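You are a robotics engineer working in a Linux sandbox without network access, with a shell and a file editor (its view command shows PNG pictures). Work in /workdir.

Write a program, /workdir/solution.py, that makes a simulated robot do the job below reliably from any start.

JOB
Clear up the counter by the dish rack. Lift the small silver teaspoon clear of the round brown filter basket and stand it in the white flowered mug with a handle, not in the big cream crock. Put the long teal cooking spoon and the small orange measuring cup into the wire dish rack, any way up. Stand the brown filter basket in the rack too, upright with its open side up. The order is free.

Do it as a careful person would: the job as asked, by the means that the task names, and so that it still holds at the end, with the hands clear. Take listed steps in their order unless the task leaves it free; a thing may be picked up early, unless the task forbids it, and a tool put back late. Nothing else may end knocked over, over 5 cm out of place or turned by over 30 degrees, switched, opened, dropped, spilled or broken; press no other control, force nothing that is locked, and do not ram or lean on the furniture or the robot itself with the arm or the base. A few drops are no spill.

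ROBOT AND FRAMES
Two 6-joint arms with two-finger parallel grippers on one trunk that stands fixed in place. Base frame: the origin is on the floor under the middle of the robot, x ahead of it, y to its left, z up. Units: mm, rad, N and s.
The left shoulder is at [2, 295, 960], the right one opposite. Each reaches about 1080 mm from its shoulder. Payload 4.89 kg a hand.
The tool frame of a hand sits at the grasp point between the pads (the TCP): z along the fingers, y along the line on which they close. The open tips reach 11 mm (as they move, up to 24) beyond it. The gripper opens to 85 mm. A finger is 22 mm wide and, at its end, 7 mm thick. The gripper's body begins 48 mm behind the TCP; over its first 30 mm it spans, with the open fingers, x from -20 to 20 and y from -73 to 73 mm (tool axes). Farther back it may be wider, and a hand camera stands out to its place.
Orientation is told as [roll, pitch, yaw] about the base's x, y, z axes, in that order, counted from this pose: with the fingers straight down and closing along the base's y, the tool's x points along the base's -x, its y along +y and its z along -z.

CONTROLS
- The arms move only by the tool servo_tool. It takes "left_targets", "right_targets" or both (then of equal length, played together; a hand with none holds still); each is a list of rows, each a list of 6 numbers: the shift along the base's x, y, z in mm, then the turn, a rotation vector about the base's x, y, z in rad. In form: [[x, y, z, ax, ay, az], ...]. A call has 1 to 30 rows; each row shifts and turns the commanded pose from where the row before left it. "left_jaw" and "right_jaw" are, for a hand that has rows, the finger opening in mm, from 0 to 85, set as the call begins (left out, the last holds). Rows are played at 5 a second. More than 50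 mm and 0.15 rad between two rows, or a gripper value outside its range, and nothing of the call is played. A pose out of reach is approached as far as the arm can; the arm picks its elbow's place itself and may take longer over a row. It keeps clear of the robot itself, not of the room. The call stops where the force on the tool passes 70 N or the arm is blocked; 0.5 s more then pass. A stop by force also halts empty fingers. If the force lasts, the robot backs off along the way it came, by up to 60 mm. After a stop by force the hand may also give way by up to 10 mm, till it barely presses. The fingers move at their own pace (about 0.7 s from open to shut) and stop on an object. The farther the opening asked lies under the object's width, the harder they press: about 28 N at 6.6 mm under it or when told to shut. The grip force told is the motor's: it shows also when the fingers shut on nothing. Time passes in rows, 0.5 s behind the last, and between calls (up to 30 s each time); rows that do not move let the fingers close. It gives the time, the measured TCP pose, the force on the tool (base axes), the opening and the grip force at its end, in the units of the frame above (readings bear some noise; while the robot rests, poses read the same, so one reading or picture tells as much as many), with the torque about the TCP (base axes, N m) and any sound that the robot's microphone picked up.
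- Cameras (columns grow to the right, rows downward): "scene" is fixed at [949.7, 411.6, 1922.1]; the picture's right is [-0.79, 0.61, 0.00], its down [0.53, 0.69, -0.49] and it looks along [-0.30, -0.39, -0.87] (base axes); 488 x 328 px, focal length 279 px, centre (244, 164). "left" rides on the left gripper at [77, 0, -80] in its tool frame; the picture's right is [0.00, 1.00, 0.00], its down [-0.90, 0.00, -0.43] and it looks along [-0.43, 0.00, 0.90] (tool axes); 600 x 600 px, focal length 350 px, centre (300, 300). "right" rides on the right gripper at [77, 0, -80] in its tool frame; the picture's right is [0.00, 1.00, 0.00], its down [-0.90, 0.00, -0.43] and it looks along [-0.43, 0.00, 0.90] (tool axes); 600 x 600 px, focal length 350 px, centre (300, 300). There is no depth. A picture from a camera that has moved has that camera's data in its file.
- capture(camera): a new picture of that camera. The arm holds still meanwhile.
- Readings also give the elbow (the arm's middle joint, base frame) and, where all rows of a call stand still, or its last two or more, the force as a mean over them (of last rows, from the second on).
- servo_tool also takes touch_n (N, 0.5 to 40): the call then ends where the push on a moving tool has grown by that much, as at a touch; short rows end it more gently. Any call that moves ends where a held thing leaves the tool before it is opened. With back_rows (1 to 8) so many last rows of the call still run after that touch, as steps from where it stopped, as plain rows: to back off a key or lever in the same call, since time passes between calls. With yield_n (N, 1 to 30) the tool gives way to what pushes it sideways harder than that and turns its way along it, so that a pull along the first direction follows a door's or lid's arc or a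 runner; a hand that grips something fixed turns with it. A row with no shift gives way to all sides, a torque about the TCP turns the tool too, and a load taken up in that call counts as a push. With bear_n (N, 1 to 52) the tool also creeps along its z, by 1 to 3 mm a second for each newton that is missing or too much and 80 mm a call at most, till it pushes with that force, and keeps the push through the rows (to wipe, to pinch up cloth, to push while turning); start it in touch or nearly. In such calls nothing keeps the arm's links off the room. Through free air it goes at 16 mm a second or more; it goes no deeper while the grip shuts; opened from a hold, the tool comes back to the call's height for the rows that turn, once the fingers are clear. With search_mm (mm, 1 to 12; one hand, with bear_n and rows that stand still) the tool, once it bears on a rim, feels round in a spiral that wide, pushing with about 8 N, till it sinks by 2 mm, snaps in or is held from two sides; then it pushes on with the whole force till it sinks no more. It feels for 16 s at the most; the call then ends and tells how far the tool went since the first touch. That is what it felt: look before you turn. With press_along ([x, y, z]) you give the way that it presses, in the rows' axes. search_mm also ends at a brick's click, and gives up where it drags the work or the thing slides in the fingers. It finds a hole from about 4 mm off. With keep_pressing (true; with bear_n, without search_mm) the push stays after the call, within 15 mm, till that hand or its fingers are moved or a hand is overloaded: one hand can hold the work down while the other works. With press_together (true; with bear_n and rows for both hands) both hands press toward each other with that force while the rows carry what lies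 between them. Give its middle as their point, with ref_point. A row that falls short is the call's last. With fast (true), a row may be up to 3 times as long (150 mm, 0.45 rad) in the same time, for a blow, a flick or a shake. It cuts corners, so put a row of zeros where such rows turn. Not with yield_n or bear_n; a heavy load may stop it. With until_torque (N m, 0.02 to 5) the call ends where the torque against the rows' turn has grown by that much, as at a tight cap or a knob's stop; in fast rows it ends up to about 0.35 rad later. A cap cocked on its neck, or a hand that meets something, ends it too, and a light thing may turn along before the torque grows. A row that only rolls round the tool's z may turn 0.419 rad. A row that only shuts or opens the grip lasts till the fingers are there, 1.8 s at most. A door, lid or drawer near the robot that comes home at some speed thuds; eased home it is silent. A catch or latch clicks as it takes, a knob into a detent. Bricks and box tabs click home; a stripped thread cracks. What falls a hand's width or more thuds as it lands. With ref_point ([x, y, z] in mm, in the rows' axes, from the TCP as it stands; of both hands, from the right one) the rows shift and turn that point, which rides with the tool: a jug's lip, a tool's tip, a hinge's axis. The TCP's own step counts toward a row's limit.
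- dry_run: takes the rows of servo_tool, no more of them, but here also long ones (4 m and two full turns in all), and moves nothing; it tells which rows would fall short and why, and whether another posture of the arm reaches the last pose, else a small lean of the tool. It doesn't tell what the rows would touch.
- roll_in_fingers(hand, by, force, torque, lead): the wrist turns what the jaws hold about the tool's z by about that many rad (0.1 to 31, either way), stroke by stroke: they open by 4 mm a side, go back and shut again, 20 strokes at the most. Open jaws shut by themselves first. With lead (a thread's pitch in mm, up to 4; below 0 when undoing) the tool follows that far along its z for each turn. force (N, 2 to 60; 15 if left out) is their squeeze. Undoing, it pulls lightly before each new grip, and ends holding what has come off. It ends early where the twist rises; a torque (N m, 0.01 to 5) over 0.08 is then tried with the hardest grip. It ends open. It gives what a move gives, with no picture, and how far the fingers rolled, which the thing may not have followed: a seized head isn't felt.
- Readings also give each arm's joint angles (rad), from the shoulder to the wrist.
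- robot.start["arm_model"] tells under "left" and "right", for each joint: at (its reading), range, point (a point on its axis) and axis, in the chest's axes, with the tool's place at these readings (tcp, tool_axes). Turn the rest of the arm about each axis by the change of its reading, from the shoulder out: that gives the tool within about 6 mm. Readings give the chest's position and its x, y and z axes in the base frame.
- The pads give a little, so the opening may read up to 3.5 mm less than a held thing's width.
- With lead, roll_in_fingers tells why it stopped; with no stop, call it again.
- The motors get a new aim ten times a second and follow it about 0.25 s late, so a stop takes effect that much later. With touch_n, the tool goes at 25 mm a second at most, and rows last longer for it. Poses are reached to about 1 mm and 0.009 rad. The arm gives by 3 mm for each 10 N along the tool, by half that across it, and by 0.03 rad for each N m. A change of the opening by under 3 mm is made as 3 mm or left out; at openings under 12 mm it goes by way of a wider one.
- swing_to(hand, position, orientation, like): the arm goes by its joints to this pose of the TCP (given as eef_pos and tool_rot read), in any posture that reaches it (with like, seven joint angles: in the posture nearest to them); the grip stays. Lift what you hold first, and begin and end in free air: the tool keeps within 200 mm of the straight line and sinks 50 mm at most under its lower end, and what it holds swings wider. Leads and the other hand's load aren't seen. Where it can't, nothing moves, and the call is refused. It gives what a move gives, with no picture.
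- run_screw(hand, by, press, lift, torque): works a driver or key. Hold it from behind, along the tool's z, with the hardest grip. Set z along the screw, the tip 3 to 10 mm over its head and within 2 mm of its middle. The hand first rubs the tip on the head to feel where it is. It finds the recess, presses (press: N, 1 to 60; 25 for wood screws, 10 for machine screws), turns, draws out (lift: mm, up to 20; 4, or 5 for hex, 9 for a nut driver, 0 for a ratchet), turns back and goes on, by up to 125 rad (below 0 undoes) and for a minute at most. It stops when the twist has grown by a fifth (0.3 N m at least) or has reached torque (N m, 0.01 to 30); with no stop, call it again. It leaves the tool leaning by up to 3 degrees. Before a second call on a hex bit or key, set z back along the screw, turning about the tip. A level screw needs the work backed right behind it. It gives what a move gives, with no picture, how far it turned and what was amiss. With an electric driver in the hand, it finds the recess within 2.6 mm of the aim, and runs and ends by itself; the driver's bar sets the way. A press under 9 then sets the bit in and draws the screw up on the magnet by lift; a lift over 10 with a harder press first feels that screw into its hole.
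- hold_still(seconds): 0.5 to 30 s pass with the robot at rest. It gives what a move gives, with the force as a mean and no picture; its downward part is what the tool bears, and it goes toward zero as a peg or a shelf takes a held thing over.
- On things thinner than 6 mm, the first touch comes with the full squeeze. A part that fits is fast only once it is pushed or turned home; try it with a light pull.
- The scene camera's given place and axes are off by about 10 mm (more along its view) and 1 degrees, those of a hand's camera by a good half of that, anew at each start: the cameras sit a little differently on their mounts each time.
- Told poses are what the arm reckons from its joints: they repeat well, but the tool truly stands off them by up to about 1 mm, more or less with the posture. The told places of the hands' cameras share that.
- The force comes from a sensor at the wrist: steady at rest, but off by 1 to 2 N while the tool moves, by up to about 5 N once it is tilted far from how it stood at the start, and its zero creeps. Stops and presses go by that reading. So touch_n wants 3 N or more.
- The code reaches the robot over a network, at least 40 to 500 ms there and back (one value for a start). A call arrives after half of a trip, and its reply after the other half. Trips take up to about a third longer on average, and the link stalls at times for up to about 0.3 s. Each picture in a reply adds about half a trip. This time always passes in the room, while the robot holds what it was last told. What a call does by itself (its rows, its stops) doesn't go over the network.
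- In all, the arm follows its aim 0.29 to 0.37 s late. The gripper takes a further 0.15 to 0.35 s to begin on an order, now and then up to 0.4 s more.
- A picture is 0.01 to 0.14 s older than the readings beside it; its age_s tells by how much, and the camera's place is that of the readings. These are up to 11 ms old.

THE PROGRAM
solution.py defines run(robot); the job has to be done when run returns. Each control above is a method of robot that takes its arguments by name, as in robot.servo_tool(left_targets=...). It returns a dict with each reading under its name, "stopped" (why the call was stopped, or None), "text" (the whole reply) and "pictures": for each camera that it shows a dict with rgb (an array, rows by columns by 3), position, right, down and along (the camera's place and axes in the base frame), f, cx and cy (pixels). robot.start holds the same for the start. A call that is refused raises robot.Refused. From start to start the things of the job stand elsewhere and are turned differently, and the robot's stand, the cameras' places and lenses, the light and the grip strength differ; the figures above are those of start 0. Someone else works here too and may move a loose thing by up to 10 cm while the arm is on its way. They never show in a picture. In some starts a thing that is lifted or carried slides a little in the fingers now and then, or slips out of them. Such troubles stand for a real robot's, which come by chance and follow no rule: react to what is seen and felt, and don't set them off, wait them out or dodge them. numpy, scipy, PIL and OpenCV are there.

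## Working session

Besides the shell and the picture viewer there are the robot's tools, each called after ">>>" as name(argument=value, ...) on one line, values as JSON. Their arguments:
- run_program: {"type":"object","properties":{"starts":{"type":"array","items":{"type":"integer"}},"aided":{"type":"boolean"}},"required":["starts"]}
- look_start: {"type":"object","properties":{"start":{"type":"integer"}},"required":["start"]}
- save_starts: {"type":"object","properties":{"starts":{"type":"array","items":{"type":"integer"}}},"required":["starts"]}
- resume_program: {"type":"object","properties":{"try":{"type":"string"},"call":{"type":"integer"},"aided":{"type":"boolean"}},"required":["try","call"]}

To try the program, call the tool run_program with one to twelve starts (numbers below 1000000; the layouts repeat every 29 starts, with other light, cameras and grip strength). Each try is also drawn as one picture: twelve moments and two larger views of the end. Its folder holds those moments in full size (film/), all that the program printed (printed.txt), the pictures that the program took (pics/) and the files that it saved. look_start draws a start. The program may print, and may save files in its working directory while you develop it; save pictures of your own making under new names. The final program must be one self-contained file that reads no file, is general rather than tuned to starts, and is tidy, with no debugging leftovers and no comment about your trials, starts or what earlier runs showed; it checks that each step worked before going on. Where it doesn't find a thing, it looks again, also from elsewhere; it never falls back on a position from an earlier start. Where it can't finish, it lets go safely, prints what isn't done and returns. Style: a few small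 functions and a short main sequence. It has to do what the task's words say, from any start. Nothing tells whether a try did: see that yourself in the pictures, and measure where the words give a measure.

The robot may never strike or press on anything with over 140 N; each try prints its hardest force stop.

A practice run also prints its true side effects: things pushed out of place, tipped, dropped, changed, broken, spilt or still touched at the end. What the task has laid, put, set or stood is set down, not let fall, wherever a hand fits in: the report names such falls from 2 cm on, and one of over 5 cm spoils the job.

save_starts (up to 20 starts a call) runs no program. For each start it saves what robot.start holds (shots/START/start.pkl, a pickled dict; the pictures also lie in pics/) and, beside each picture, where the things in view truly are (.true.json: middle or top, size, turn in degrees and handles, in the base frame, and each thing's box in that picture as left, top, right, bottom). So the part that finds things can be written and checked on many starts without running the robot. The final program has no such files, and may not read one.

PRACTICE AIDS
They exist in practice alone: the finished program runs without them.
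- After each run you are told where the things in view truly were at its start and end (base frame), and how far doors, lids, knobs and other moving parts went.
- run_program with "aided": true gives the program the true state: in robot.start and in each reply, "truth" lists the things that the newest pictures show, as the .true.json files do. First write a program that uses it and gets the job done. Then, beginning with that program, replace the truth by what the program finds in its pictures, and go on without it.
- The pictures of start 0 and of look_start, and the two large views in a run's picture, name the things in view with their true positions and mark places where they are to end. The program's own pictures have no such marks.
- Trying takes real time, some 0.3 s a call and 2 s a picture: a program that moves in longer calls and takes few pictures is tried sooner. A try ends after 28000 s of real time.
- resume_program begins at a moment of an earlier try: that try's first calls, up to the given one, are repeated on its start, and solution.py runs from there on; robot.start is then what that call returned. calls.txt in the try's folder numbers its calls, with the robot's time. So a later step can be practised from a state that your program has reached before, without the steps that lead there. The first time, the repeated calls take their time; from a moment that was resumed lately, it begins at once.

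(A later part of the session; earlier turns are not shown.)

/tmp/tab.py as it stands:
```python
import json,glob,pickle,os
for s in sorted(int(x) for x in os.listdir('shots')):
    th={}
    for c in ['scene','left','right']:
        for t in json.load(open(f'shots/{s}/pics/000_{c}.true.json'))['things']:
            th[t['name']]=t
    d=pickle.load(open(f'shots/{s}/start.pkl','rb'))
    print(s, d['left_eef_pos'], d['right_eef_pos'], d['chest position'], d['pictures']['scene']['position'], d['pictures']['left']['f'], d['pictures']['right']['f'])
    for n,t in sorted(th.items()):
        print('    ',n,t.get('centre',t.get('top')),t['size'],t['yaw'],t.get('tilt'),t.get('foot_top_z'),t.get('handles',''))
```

View /tmp/a.png

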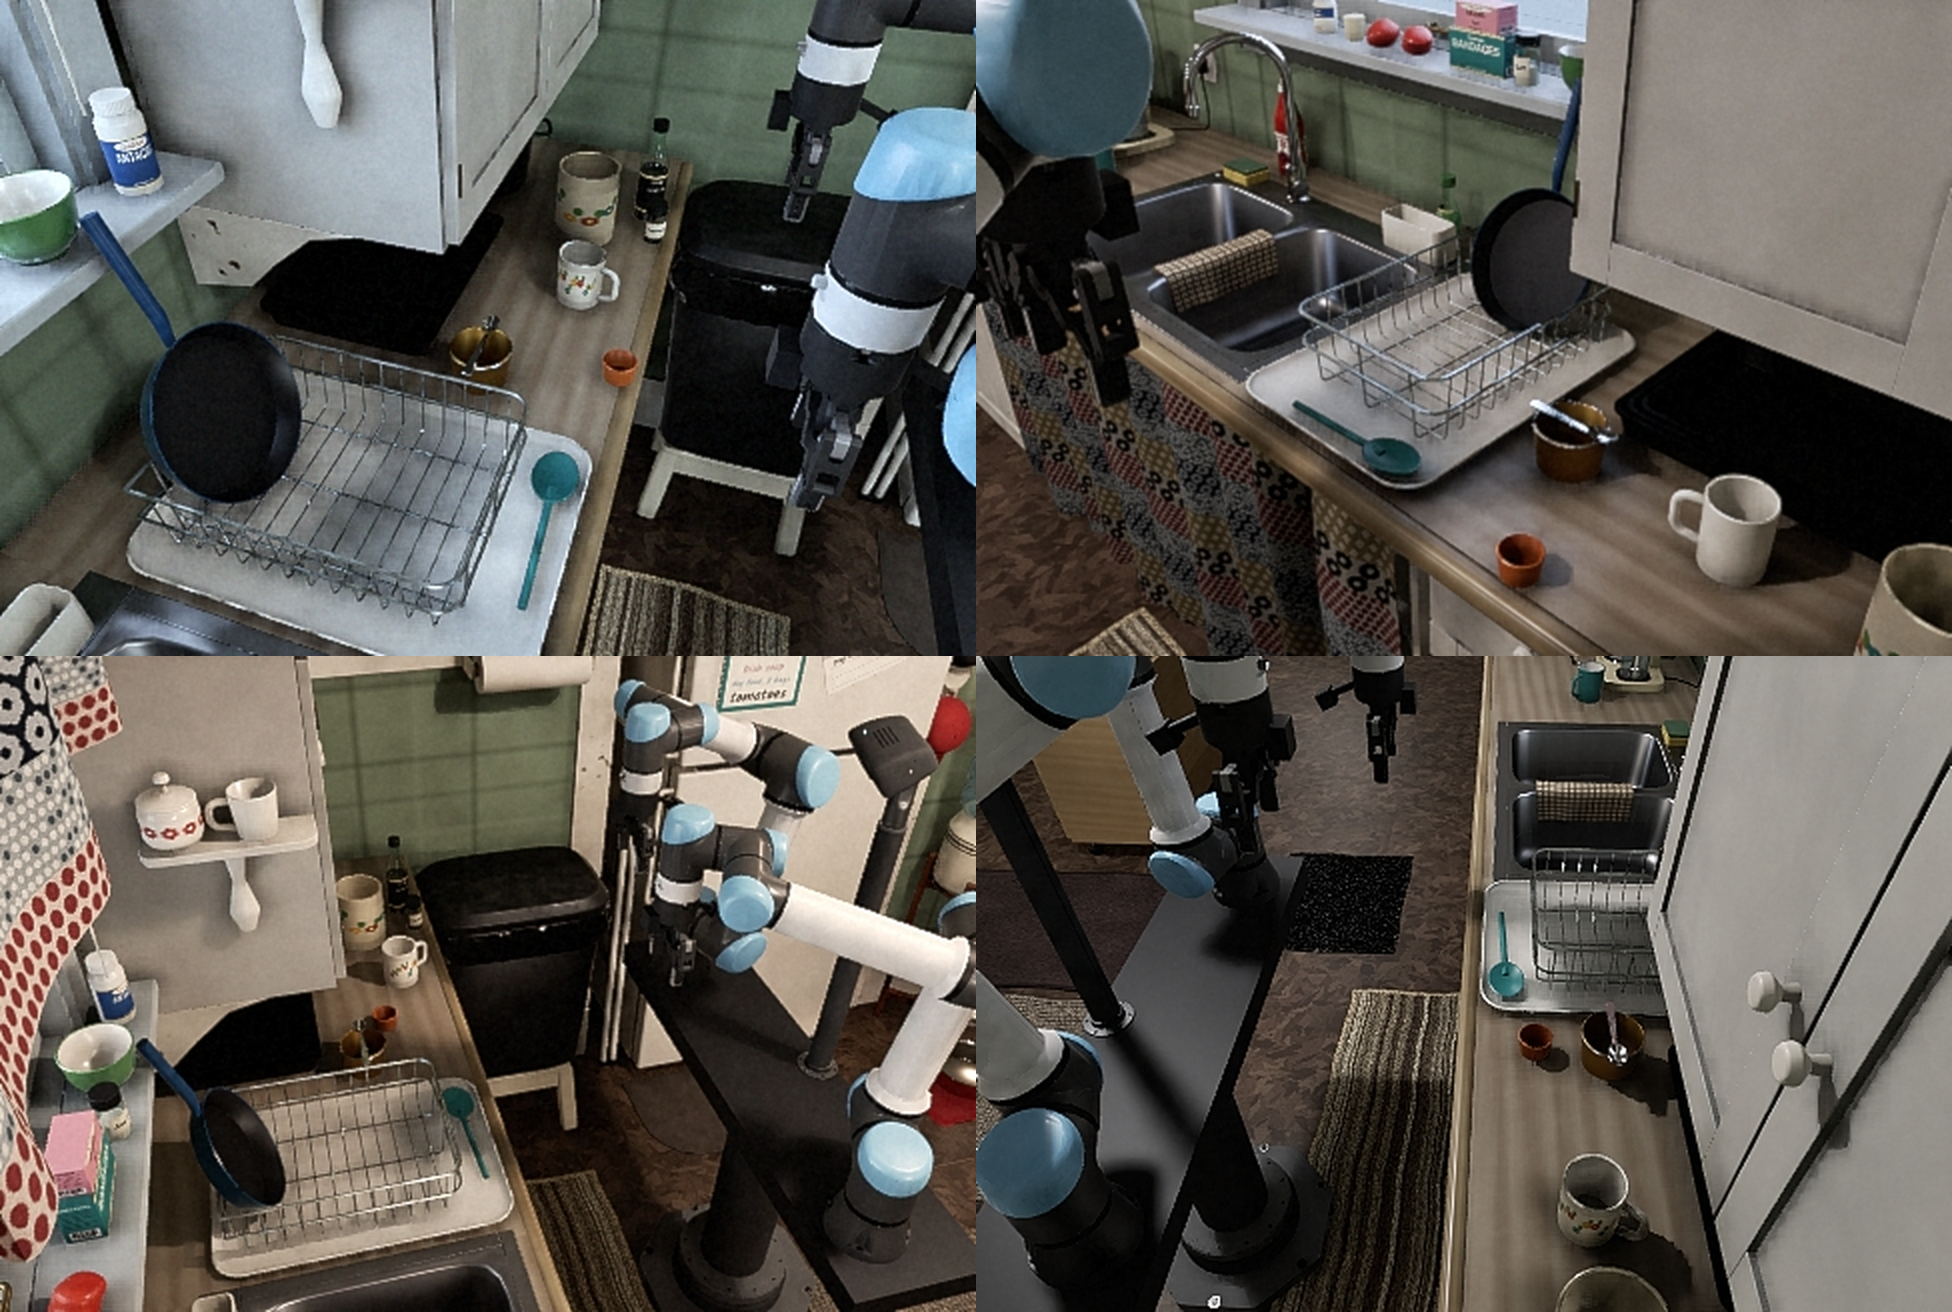

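View /tmp/b.png

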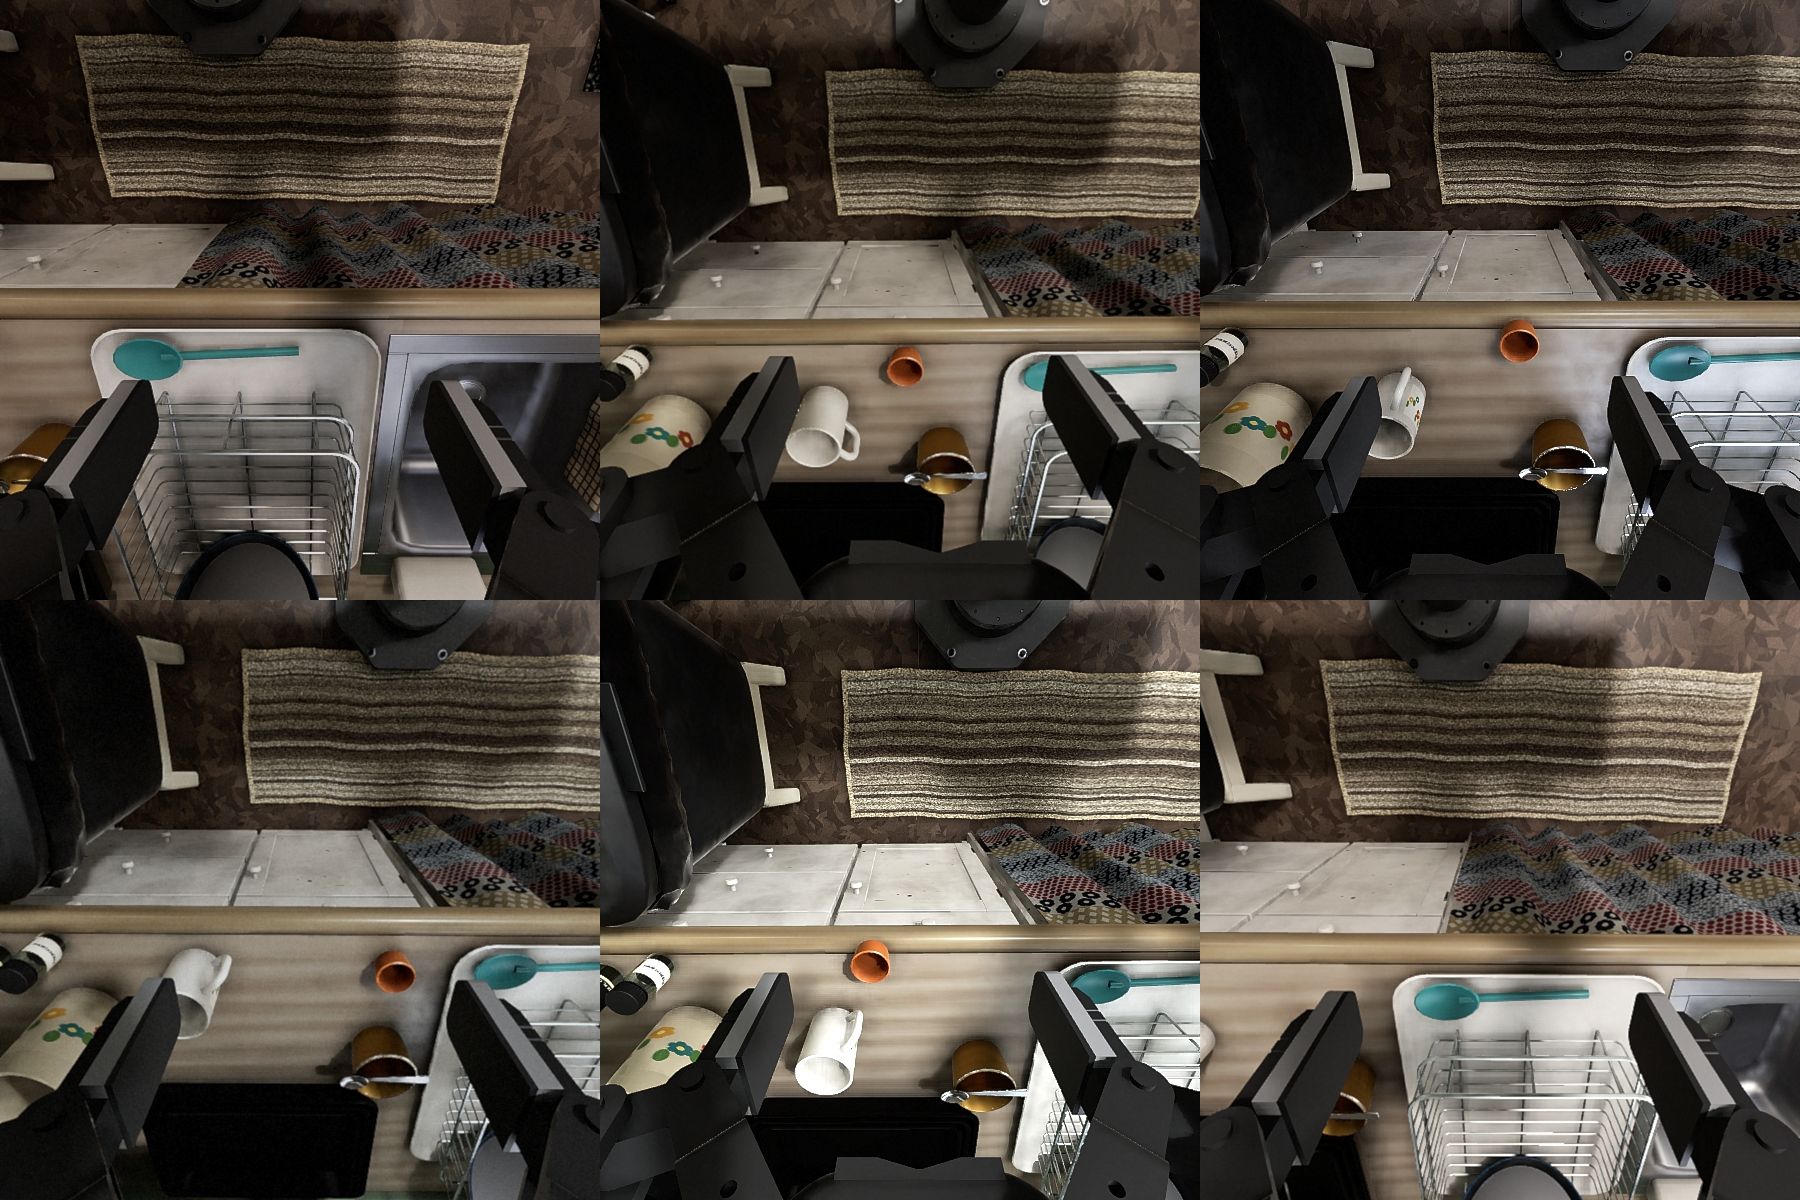

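```bash
mkdir -p /workdir/dev; cd /workdir; cat > dev/util.py <<'E'
import json,pickle,numpy as np
from PIL import Image
def truth(s):
    th={}
    for c in ['scene','left','right']:
        for t in json.load(open(f'/workdir/shots/{s}/pics/000_{c}.true.json'))['things']:
            th[t['name']]=t
    return th
def off(s):
    return np.array(truth(s)['dish rack']['top'])-np.array([905,135,911.])
def start(s): return pickle.load(open(f'/workdir/shots/{s}/start.pkl','rb'))
def ray(p,u,v):
    d=np.array(p['along'])+np.array(p['right'])*(u-p['cx'])/p['f']+np.array(p['down'])*(v-p['cy'])/p['f']
    return np.array(p['position'],float),d/np.linalg.norm(d)
def proj(p,X):
    d=np.asarray(X,float)-np.array(p['position']); z=d@np.array(p['along'])
    return np.stack([p['cx']+p['f']*(d@np.array(p['right']))/z,p['cy']+p['f']*(d@np.array(p['down']))/z],-1)
def tri(rays):
    A=np.zeros((3,3));b=np.zeros(3)
    for o,d in rays:
        M=np.eye(3)-np.outer(d,d);A+=M;b+=M@o
    X=np.linalg.solve(A,b)
    return X,[round(float(np.linalg.norm((np.eye(3)-np.outer(d,d))@(X-o))),1) for o,d in rays]
def tris(obs):
    R=[]
    for s,c,u,v in obs:
        o,d=ray(start(s)['pictures'][c],u,v);R.append((o-off(s),d))
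    return tri(R)
def load(path):
    p=json.load(open(path[:-4]+'.json'))
    p={k:(np.array(v) if isinstance(v,list) else v) for k,v in p.items()}
    p['rgb']=np.array(Image.open(path).convert('RGB'))
    return p
E
python3 - <<'E'
import sys; sys.path.insert(0,'/workdir/dev')
from util import *
def o(s,u,v):
    i={4:0,9:1,11:2,18:3}[s]; return (s,'scene',(u-976*(i%2))/2,(v-656*(i//2))/2)
print('cab corner',tris([o(4,452,247),o(9,1571,270),o(11,344,977),o(18,1652,930)]))
print('mug top check',tris([o(4,581,258),o(9,1742,495),o(11,400,945),o(18,1594,1183)]))
print('crock top',tris([o(4,588,167),o(11,360,885)]))
print('pan handle tip',tris([o(4,90,217),o(11,143,1042)]))
print('pan centre',tris([o(4,228,412),o(11,245,1148),o(9,1530,258)]))
print('rack front-right top corner',tris([o(4,522,400),o(9,1432,383),o(11,435,1064),o(18,1537,945)]))
print('rack front-left top corner',tris([o(4,458,585),o(9,1302,300),o(11,460,1172),o(18,1535,853)]))
print('bottle top',tris([o(4,661,120),o(11,393,838)]))
E
```

```text
cab corner (array([ 870.77077485, -101.56370086, 1162.22884886]), [8.5, 6.3, 13.4, 13.0])
mug top check (array([ 759.92531665, -389.52763553, 1013.62428617]), [21.9, 39.2, 50.7, 39.2])
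crock top (array([ 772.95675308, -511.95024438, 1095.08658381]), [4.6, 4.6])
pan handle tip (array([1182.63656203,  145.94409928, 1292.34485255]), [8.8, 8.8])
pan centre (array([1081.63667502,  146.32376893, 1025.37944075]), [11.8, 11.5, 1.4])
rack front-right top corner (array([ 733.2054436 ,   14.36779094, 1020.96205444]), [17.3, 7.1, 22.0, 7.9])
rack front-left top corner (array([ 736.89176659,  286.13046333, 1026.98521289]), [14.7, 1.8, 15.3, 7.5])
bottle top (array([ 671.70231494, -620.38872611, 1146.70347891]), [8.6, 8.6])
```

```bash
cd /workdir; cat > dev/head.py <<'E'
import numpy as np, pickle
from scipy.spatial.transform import Rotation as Rot
R0=np.diag([-1.,1,-1])
def rot(r=0,p=0,y=0): return Rot.from_euler('xyz',[r,p,y],degrees=True).as_matrix()@R0
class Bot:
    def __init__(s,robot): s.r=robot; s.last=robot.start
    def pose(s,h): return np.array(s.last[h+'_eef_pos'],float), Rot.from_euler('xyz',s.last[h+'_tool_rot']).as_matrix()@R0
    def move(s,h,p,R,jaw=None,step=40,**k):
        p0,Ra=s.pose(h); d=np.array(p)-p0; w=Rot.from_matrix(R@Ra.T).as_rotvec()
        n=max(1,int(np.ceil(max(np.linalg.norm(d)/step,np.linalg.norm(w)/0.12))))
        rows=[[*map(float,d/n),*map(float,w/n)]]*n
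        while rows:
            a={h+'_targets':rows[:30]}; rows=rows[30:]
            if jaw is not None: a[h+'_jaw']=jaw
            s.last=s.r.servo_tool(**a,**k)
            if s.last['stopped']: print('STOP',s.last['stopped']); break
        print(h,'want',np.round(p,1),'got',s.last[h+'_eef_pos'],s.last[h+'_tool_rot'],s.last[h+'_contact_force'],s.last[h+'_width'],s.last['clock'],list(s.last.get('pictures',{})))
        return s.last
    def cap(s,c):
        o=s.r.capture(camera=c); return o['pictures'][c]
E
cat dev/head.py > solution.py; cat >> solution.py <<'E'
def run(robot):
    b=Bot(robot)
    o=b.move('right',[600,-250,1200],rot(0,-30,0)); print(o['text'])
    o=robot.capture(camera='right'); print(o['text'], o.keys())
    b.move('right',[600,-100,1200],rot(0,-70,0)); b.cap('right')
    b.move('right',[600,-350,1150],rot(0,-70,20)); b.cap('right')
    b.move('right',[770,-140,1060],rot(0,-35,0)); b.cap('right')
    b.move('right',[740,-380,1080],rot(0,-35,0)); b.cap('right')
    b.move('right',[720,-190,1020],rot(0,-15,0)); b.cap('right'); b.cap('scene')
    b.move('right',[500,-300,1200],rot(0,-30,0),jaw=0); b.cap('right')
    b.move('left',[750,140,1200],rot(0,-25,0)); b.cap('left')
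    b.move('left',[850,140,1120],rot(0,-20,0)); b.cap('left')
    b.move('left',[680,140,1080],rot(0,-55,0)); b.cap('left')
    b.move('left',[780,200,1150],rot(0,-60,-70)); b.cap('left'); b.cap('scene')
    print(robot.dry_run(left_targets=[[400,0,0,0,0,0]])['text'])
E
```

```text
(no output)
```

>>> save_starts(starts=[20,21,22,23,24,25,26,27,28,29,30,31,32,33,34,35,36,37,38,39])

```text
shots/20: start.pkl, pics/000_scene.true.json, pics/000_right.true.json, pics/000_left.true.json
shots/21: start.pkl, pics/000_scene.true.json, pics/000_right.true.json, pics/000_left.true.json
shots/22: start.pkl, pics/000_scene.true.json, pics/000_right.true.json, pics/000_left.true.json
shots/23: start.pkl, pics/000_scene.true.json, pics/000_right.true.json, pics/000_left.true.json
shots/24: start.pkl, pics/000_scene.true.json, pics/000_right.true.json, pics/000_left.true.json
shots/25: start.pkl, pics/000_scene.true.json, pics/000_right.true.json, pics/000_left.true.json
shots/26: start.pkl, pics/000_scene.true.json, pics/000_right.true.json, pics/000_left.true.json
shots/27: start.pkl, pics/000_scene.true.json, pics/000_right.true.json, pics/000_left.true.json
shots/28: start.pkl, pics/000_scene.true.json, pics/000_right.true.json, pics/000_left.true.json
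shots/29: start.pkl, pics/000_scene.true.json, pics/000_right.true.json, pics/000_left.true.json
shots/30: start.pkl, pics/000_scene.true.json, pics/000_right.true.json, pics/000_left.true.json
shots/31: start.pkl, pics/000_scene.true.json, pics/000_right.true.json, pics/000_left.true.json
shots/32: start.pkl, pics/000_scene.true.json, pics/000_right.true.json, pics/000_left.true.json
shots/33: start.pkl, pics/000_scene.true.json, pics/000_right.true.json, pics/000_left.true.json
shots/34: start.pkl, pics/000_scene.true.json, pics/000_right.true.json, pics/000_left.true.json
shots/35: start.pkl, pics/000_scene.true.json, pics/000_right.true.json, pics/000_left.true.json
shots/36: start.pkl, pics/000_scene.true.json, pics/000_right.true.json, pics/000_left.true.json
shots/37: start.pkl, pics/000_scene.true.json, pics/000_right.true.json, pics/000_left.true.json
shots/38: start.pkl, pics/000_scene.true.json, pics/000_right.true.json, pics/000_left.true.json
shots/39: start.pkl, pics/000_scene.true.json, pics/000_right.true.json, pics/000_left.true.json
```

>>> run_program(starts=[0], aided=true)

```text
start 0: the program ran to its end; ended at 28 s after 25 calls; force stops 0; side effects: none; picture: runs/003_start0/film.png
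truly, at the start (base frame, mm): teaspoon middle [860.0, -141.0, 969.0], turned 180.0 degrees; mug middle [795.0, -367.0, 948.0], turned 134.0 degrees; cooking spoon middle [695.0, 97.0, 911.0], turned -177.0 degrees; dish rack top [905.0, 135.0, 911.0], turned 180.0 degrees; coffee filter basket middle [860.0, -140.0, 933.0], turned 180.0 degrees; quarter cup measure middle [659.0, -188.0, 918.0], turned 90.0 degrees
truly, at the end (base frame, mm): teaspoon middle [860.0, -141.0, 969.0], turned 180.0 degrees; mug middle [795.0, -367.0, 948.0], turned 134.0 degrees; cooking spoon middle [695.0, 97.0, 911.0], turned -177.0 degrees; dish rack top [905.0, 135.0, 911.0], turned 180.0 degrees; coffee filter basket middle [860.0, -140.0, 933.0], turned 180.0 degrees; quarter cup measure middle [659.0, -188.0, 918.0], turned 90.0 degrees; dish rack middle [945.0, 135.0, 962.0], turned 180.0 degrees; drain board middle [915.0, 135.0, 908.0], turned 180.0 degrees; frying pan middle [1139.0, 135.0, 1095.0], turned 0.0 degrees; peppercorns jar middle [665.0, -620.0, 943.0], turned -150.0 degrees; china spoon rest middle [1035.0, -83.0, 1402.0], turned -180.0 degrees
truly, parts that move: glass cupboard left door turns from 0 (shut) to 95 (open) degrees: 0 at the start, 0 to 0 on the way, 0 at the end; towel drawer slides from 0 (shut) to 402 (open) mm: -0 at the start, -0 to -0 on the way, -0 at the end
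right want [ 600 -250 1200] got [599.3, -250.0, 1200.6] [-0.002, -0.52, 0.004] [-1.0, -0.9, 2.7] 85.0 2.3 []
clock: 2.3
left_eef_pos: [363.3, 133.0, 1272.6]
left_tool_rot: [0.0, 0.002, -0.003]
left_contact_force: [-0.3, 0.2, 0.1]
left_ft_torque: [-0.01, -0.02, 0.0]
left_width: 85.0
left_gripper_force: 0.1
left_joint angles: [0.431, -0.169, 0.0, 1.386, 1.215, 1.571, 0.428]
left_elbow: [-7.8, 444.1, 1379.0]
right_eef_pos: [599.3, -250.0, 1200.6]
right_tool_rot: [-0.002, -0.52, 0.004]
right_contact_force: [-1.0, -0.9, 2.7]
right_ft_torque: [0.1, 0.06, 0.11]
right_width: 85.0
right_gripper_force: 0.0
right_joint angles: [0.084, -0.108, 0.0, 1.735, 2.145, 1.613, 0.07]
right_elbow: [14.0, -416.9, 1382.0]
right joints allow a turn about the tool's z of: [2.967, -3.142]
chest position: [-0.2, -0.0, 959.9]
chest axes: [[1.0, 0.0, 0.0001], [0.0, 1.0, 0.0], [-0.0001, 0.0, 1.0]]
taken dict_keys(['stopped', 'text', 'taken', 'truth', 'pictures'])
right want [ 600 -100 1200] got [600.2, -100.0, 1199.4] [0.01, -1.22, -0.012] [-0.3, -0.8, 4.4] 85.0 4.5 []
right want [ 600 -350 1150] got [599.8, -350.5, 1150.0] [-0.002, -1.23, 0.354] [0.4, 0.2, 5.2] 85.0 6.8 []
right want [ 770 -140 1060] got [770.1, -139.1, 1059.6] [-0.005, -0.609, 0.002] [-0.5, -0.6, 2.5] 85.0 9.5 []
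right want [ 740 -380 1080] got [740.2, -380.2, 1080.0] [0.0, -0.609, 0.002] [-1.0, 0.0, 2.4] 85.0 11.8 []
right want [ 720 -190 1020] got [719.9, -189.5, 1020.0] [0.002, -0.265, -0.005] [-0.7, -0.5, 2.0] 85.0 14.0 []
right want [ 500 -300 1200] got [500.3, -300.6, 1199.9] [-0.003, -0.522, 0.007] [-0.9, -0.4, 2.0] 0.0 16.7 []
left want [ 750  140 1200] got [750.2, 140.1, 1200.3] [0.003, -0.433, -0.004] [-0.7, 0.1, 0.0] 85.0 19.6 []
left want [ 850  140 1120] got [849.1, 139.6, 1119.8] [-0.002, -0.353, 0.005] [-0.6, -0.4, 0.0] 85.0 21.5 []
left want [ 680  140 1080] got [679.4, 140.6, 1080.5] [0.002, -0.96, -0.004] [-0.4, 0.1, -0.7] 85.0 23.8 []
left want [ 780  200 1150] got [779.6, 199.8, 1150.1] [0.002, -1.047, -1.218] [0.3, -0.7, 1.2] 85.0 27.0 []
left hand would fall short: row 1 (row 1: joint 3 at its end (1 is at the shoulder); short by 175.0 mm and 0.0 rad; no clear posture reaches the last pose from here)
```

```bash
cd /workdir; ls runs runs/003_start0 runs/003_start0/pics | head -80; cat runs/003_start0/calls.txt | cut -c1-150 | head -8; python3 /tmp/tab.py | python3 -c "
import sys
L=sys.stdin.read().split('\n')
import re
for l in L:
    pass
"; python3 - <<'E'
import sys; sys.path.insert(0,'/workdir/dev')
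from util import *
for s in range(40):
    t=truth(s);o=off(s)
    m=t['mug'];c=t['quarter cup measure']
    print(s,o[:2],'mug',(np.array(m['centre'])-o)[:2],m['yaw'],'cup',(np.array(c['centre'])-o)[:2],'basket',(np.array(t['coffee filter basket']['centre'])-o)[:2],t['teaspoon']['yaw'],t['cooking spoon']['yaw'])
E
```

```text
runs:
003_start0

runs/003_start0:
calls.txt
film
film.png
pics
printed.txt
solution.py

runs/003_start0/pics:
000_left.json
000_left.png
000_right.json
000_right.png
000_scene.json
000_scene.png
002_right.json
002_right.png
004_right.json
004_right.png
007_right.json
007_right.png
009_right.json
009_right.png
011_right.json
011_right.png
014_right.json
014_right.png
015_scene.json
015_scene.png
017_right.json
017_right.png
020_left.json
020_left.png
022_left.json
022_left.png
024_left.json
024_left.png
027_left.json
027_left.png
028_scene.json
028_scene.png
1 2.3 s servo_tool
2 2.5 s capture
3 4.5 s servo_tool
4 4.6 s capture
5 6.8 s servo_tool
6 7.0 s capture
7 9.5 s servo_tool
8 9.6 s capture
0 [0. 0.] mug [ 795. -367.] 134.0 cup [ 659. -188.] basket [ 860. -140.] 180.0 -177.0
1 [-50.   0.] mug [ 776. -380.] 46.0 cup [ 724. -138.] basket [ 860. -140.] 180.0 -177.0
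2 [ 0. 50.] mug [ 745. -339.] 157.0 cup [ 721. -169.] basket [ 860. -140.] 180.0 -177.0
3 [0. 0.] mug [ 776. -325.] 50.0 cup [ 675. -205.] basket [ 860. -140.] 180.0 -177.0
4 [  0. -50.] mug [ 745. -385.] 160.0 cup [ 656. -210.] basket [ 860. -140.] 180.0 -177.0
5 [ 0. 50.] mug [ 820. -342.] 156.0 cup [ 696. -337.] basket [ 860. -140.] 180.0 -177.0
6 [ 0. 50.] mug [ 767. -379.] -111.0 cup [ 762. -177.] basket [ 860. -140.] 180.0 -177.0
7 [0. 0.] mug [ 749. -425.] 171.0 cup [ 737. -239.] basket [ 860. -140.] 180.0 -177.0
8 [-50.   0.] mug [ 840. -328.] -54.0 cup [ 654. -165.] basket [ 860. -140.] 180.0 -177.0
9 [ 50. -50.] mug [ 840. -364.] 107.0 cup [ 669. -221.] basket [ 860. -140.] 180.0 -177.0
10 [0. 0.] mug [ 766. -444.] 22.0 cup [ 664. -284.] basket [ 860. -140.] 180.0 -177.0
11 [50.  0.] mug [ 718. -423.] -156.0 cup [ 797. -260.] basket [ 860. -140.] 180.0 -177.0
12 [0. 0.] mug [ 784. -358.] -109.0 cup [ 751. -223.] basket [ 860. -140.] 180.0 -177.0
13 [  0. -50.] mug [ 811. -419.] 109.0 cup [ 708. -168.] basket [ 860. -140.] 180.0 -177.0
14 [ 0. 50.] mug [ 725. -446.] -172.0 cup [ 714. -204.] basket [ 860. -140.] 180.0 -177.0
15 [ 0. 50.] mug [ 812. -319.] 40.0 cup [ 658. -123.] basket [ 860. -140.] 180.0 -177.0
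16 [-50. -50.] mug [ 695. -373.] -26.0 cup [ 651. -172.] basket [ 860. -140.] 180.0 -177.0
17 [  0. -50.] mug [ 698. -405.] 128.0 cup [ 696. -137.] basket [ 860. -140.] 180.0 -177.0
18 [-50.   0.] mug [ 822. -423.] -31.0 cup [ 745. -124.] basket [ 860. -140.] 180.0 -177.0
19 [50.  0.] mug [ 771. -362.] 139.0 cup [ 648. -309.] basket [ 860. -140.] 180.0 -177.0
20 [ 0. 50.] mug [ 728. -385.] 18.0 cup [ 717. -166.] basket [ 860. -140.] 180.0 -177.0
21 [  0. -50.] mug [ 786. -325.] 2.0 cup [ 668. -192.] basket [ 860. -140.] 180.0 -177.0
22 [-50.   0.] mug [ 694. -427.] 87.0 cup [ 650. -174.] basket [ 860. -140.] 180.0 -177.0
23 [ 0. 50.] mug [ 787. -386.] 53.0 cup [ 704. -177.] basket [ 860. -140.] 180.0 -177.0
24 [-50.   0.] mug [ 697. -387.] 140.0 cup [ 725. -142.] basket [ 860. -140.] 180.0 -177.0
25 [ 0. 50.] mug [ 683. -327.] 68.0 cup [ 826. -315.] basket [ 860. -140.] 180.0 -177.0
26 [-50.   0.] mug [ 664. -406.] -77.0 cup [ 726. -201.] basket [ 860. -140.] 180.0 -177.0
27 [-50.   0.] mug [ 853. -441.] -23.0 cup [ 670. -180.] basket [ 860. -140.] 180.0 -177.0
28 [-50.   0.] mug [ 683. -407.] -168.0 cup [ 760. -293.] basket [ 860. -140.] 180.0 -177.0
29 [0. 0.] mug [ 795. -367.] 134.0 cup [ 659. -188.] basket [ 860. -140.] 180.0 -177.0
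30 [-50.   0.] mug [ 776. -380.] 46.0 cup [ 724. -138.] basket [ 860. -140.] 180.0 -177.0
31 [ 0. 50.] mug [ 745. -339.] 157.0 cup [ 721. -169.] basket [ 860. -140.] 180.0 -177.0
32 [0. 0.] mug [ 776. -325.] 50.0 cup [ 675. -205.] basket [ 860. -140.] 180.0 -177.0
33 [  0. -50.] mug [ 744. -385.] 160.0 cup [ 656. -210.] basket [ 860. -140.] 180.0 -177.0
34 [ 0. 50.] mug [ 820. -342.] 156.0 cup [ 696. -337.] basket [ 860. -140.] 180.0 -177.0
35 [ 0. 50.] mug [ 767. -379.] -111.0 cup [ 762. -177.] basket [ 860. -140.] 180.0 -177.0
36 [0. 0.] mug [ 748. -425.] 171.0 cup [ 737. -239.] basket [ 860. -140.] 180.0 -177.0
37 [-50.   0.] mug [ 840. -328.] -54.0 cup [ 654. -165.] basket [ 860. -140.] 180.0 -177.0
38 [ 50. -50.] mug [ 840. -364.] 107.0 cup [ 669. -221.] basket [ 860. -140.] 180.0 -177.0
39 [0. 0.] mug [ 766. -444.] 22.0 cup [ 664. -284.] basket [ 860. -140.] 180.0 -177.0
```

```bash
cd /workdir; cat > dev/mont.py <<'E'
import sys
from PIL import Image
out=sys.argv[1]; cols=int(sys.argv[2]); sz=int(sys.argv[3]); fs=sys.argv[4:]
rows=(len(fs)+cols-1)//cols
im=Image.new('RGB',(cols*sz,rows*sz))
for i,f in enumerate(fs):
    a=Image.open(f).convert('RGB'); k=sz/max(a.size)
    im.paste(a.resize((int(a.size[0]*k),int(a.size[1]*k)),Image.LANCZOS),((i%cols)*sz,(i//cols)*sz))
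im.save(out)
E
P=runs/003_start0/pics; python3 dev/mont.py /tmp/a.png 3 600 $P/002_right.png $P/004_right.png $P/007_right.png $P/009_right.png $P/011_right.png $P/014_right.png;  python3 dev/mont.py /tmp/b.png 3 600 $P/017_right.png $P/020_left.png $P/022_left.png $P/024_left.png $P/027_left.png $P/028_scene.png
```

```text
(no output)
```

View /tmp/a.png

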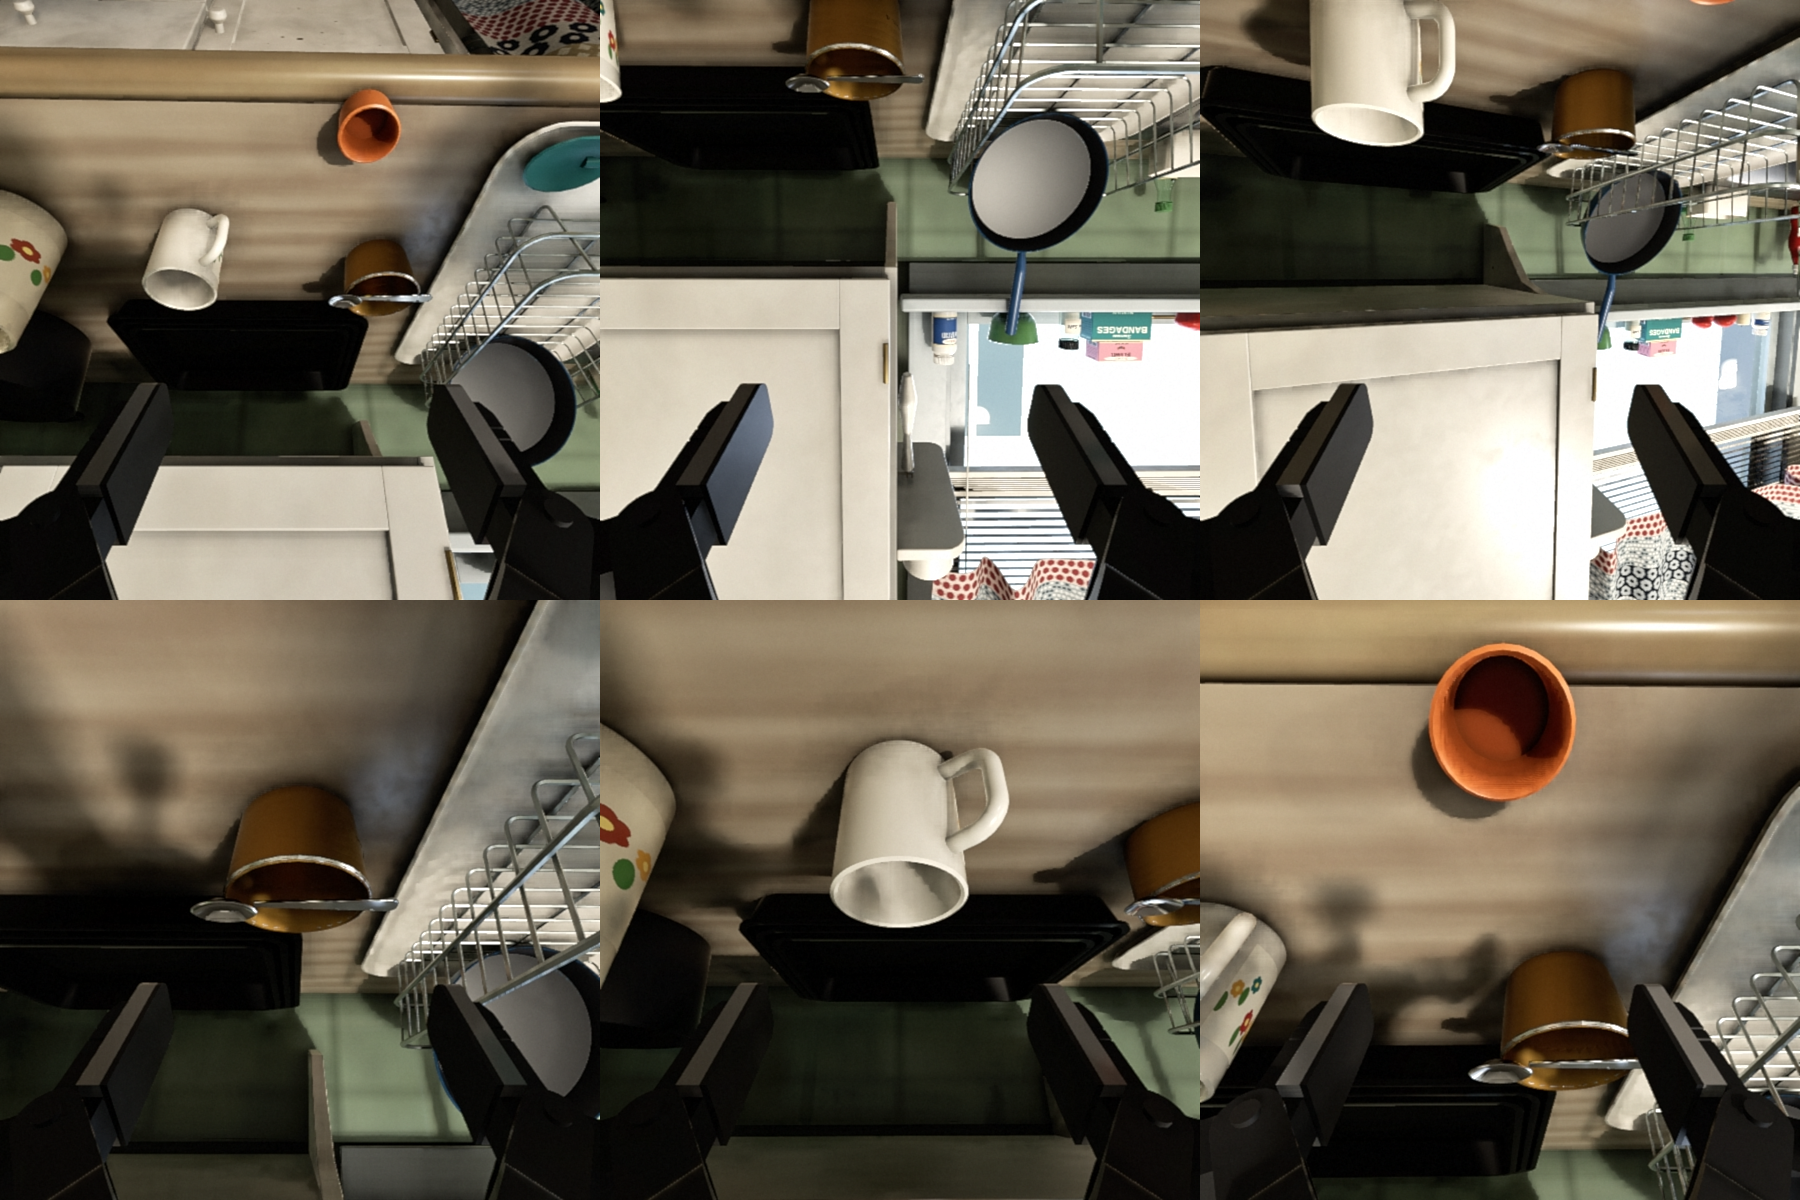

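View /tmp/b.png

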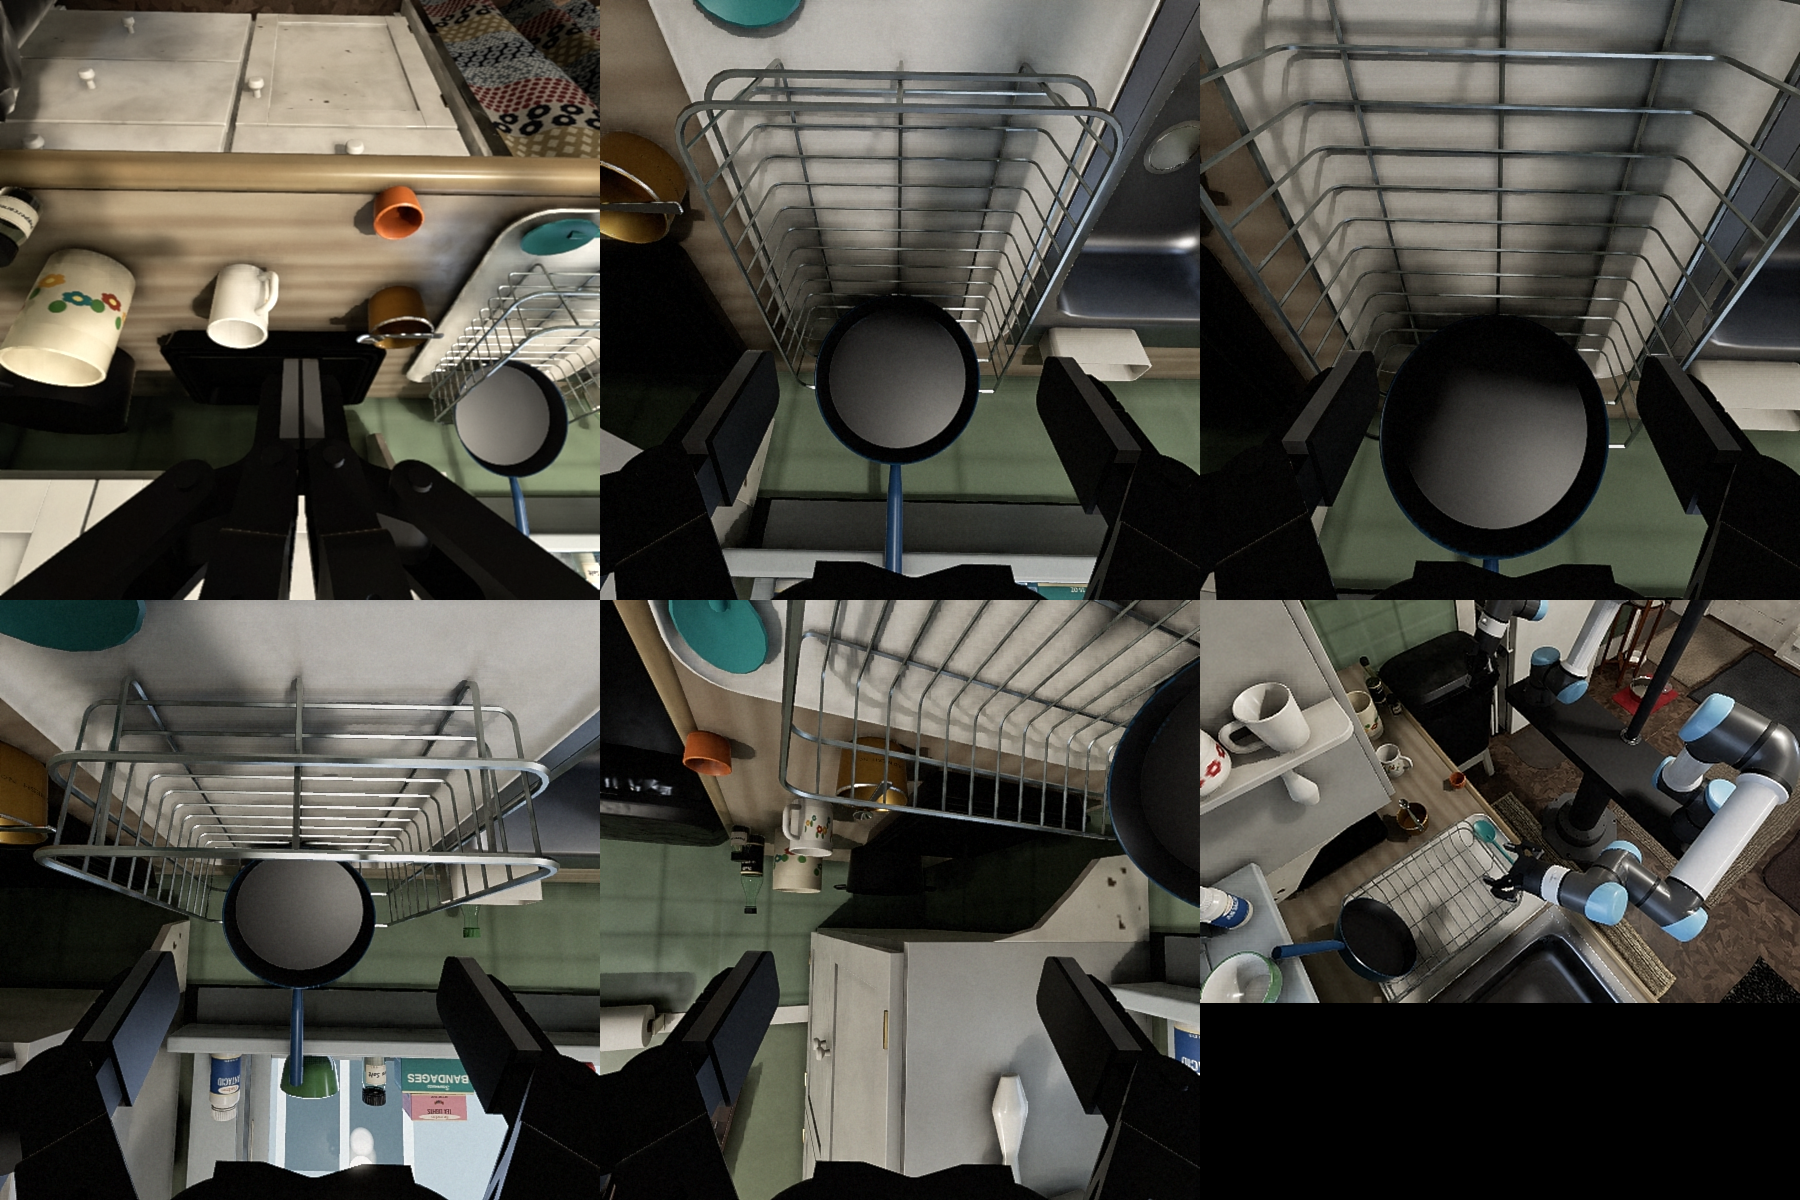

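```bash
cd /workdir; python3 - <<'E'
import sys; sys.path.insert(0,'/workdir/dev')
from util import *
import cv2
P='runs/003_start0/pics/'
a=load(P+'004_right.png')['rgb'][330:600,0:300]
b=load(P+'024_left.png')['rgb'][330:600,0:300]
g=lambda x:(255*(x/255.)**0.5).astype(np.uint8)
im=np.hstack([cv2.resize(g(x),None,fx=3,fy=3,interpolation=cv2.INTER_CUBIC) for x in (a,b)])
c=load(P+'009_right.png')['rgb'][170:350,170:420]
d=load(P+'020_left.png')['rgb'][110:290,0:250]
im2=np.hstack([cv2.resize(g(x),(900,648),interpolation=cv2.INTER_CUBIC) for x in (c,d)])
Image.fromarray(np.vstack([im,im2])).save('/tmp/a.png')
for s in range(6): print([start(s)['pictures'][c]['f'] for c in ('scene','left','right')])
E
```

```text
[278.7, 349.9, 349.9]
[372.5, 349.9, 349.9]
[391.5, 349.9, 349.9]
[450.6, 349.9, 349.9]
[361.9, 349.9, 349.9]
[386.4, 349.9, 349.9]
```

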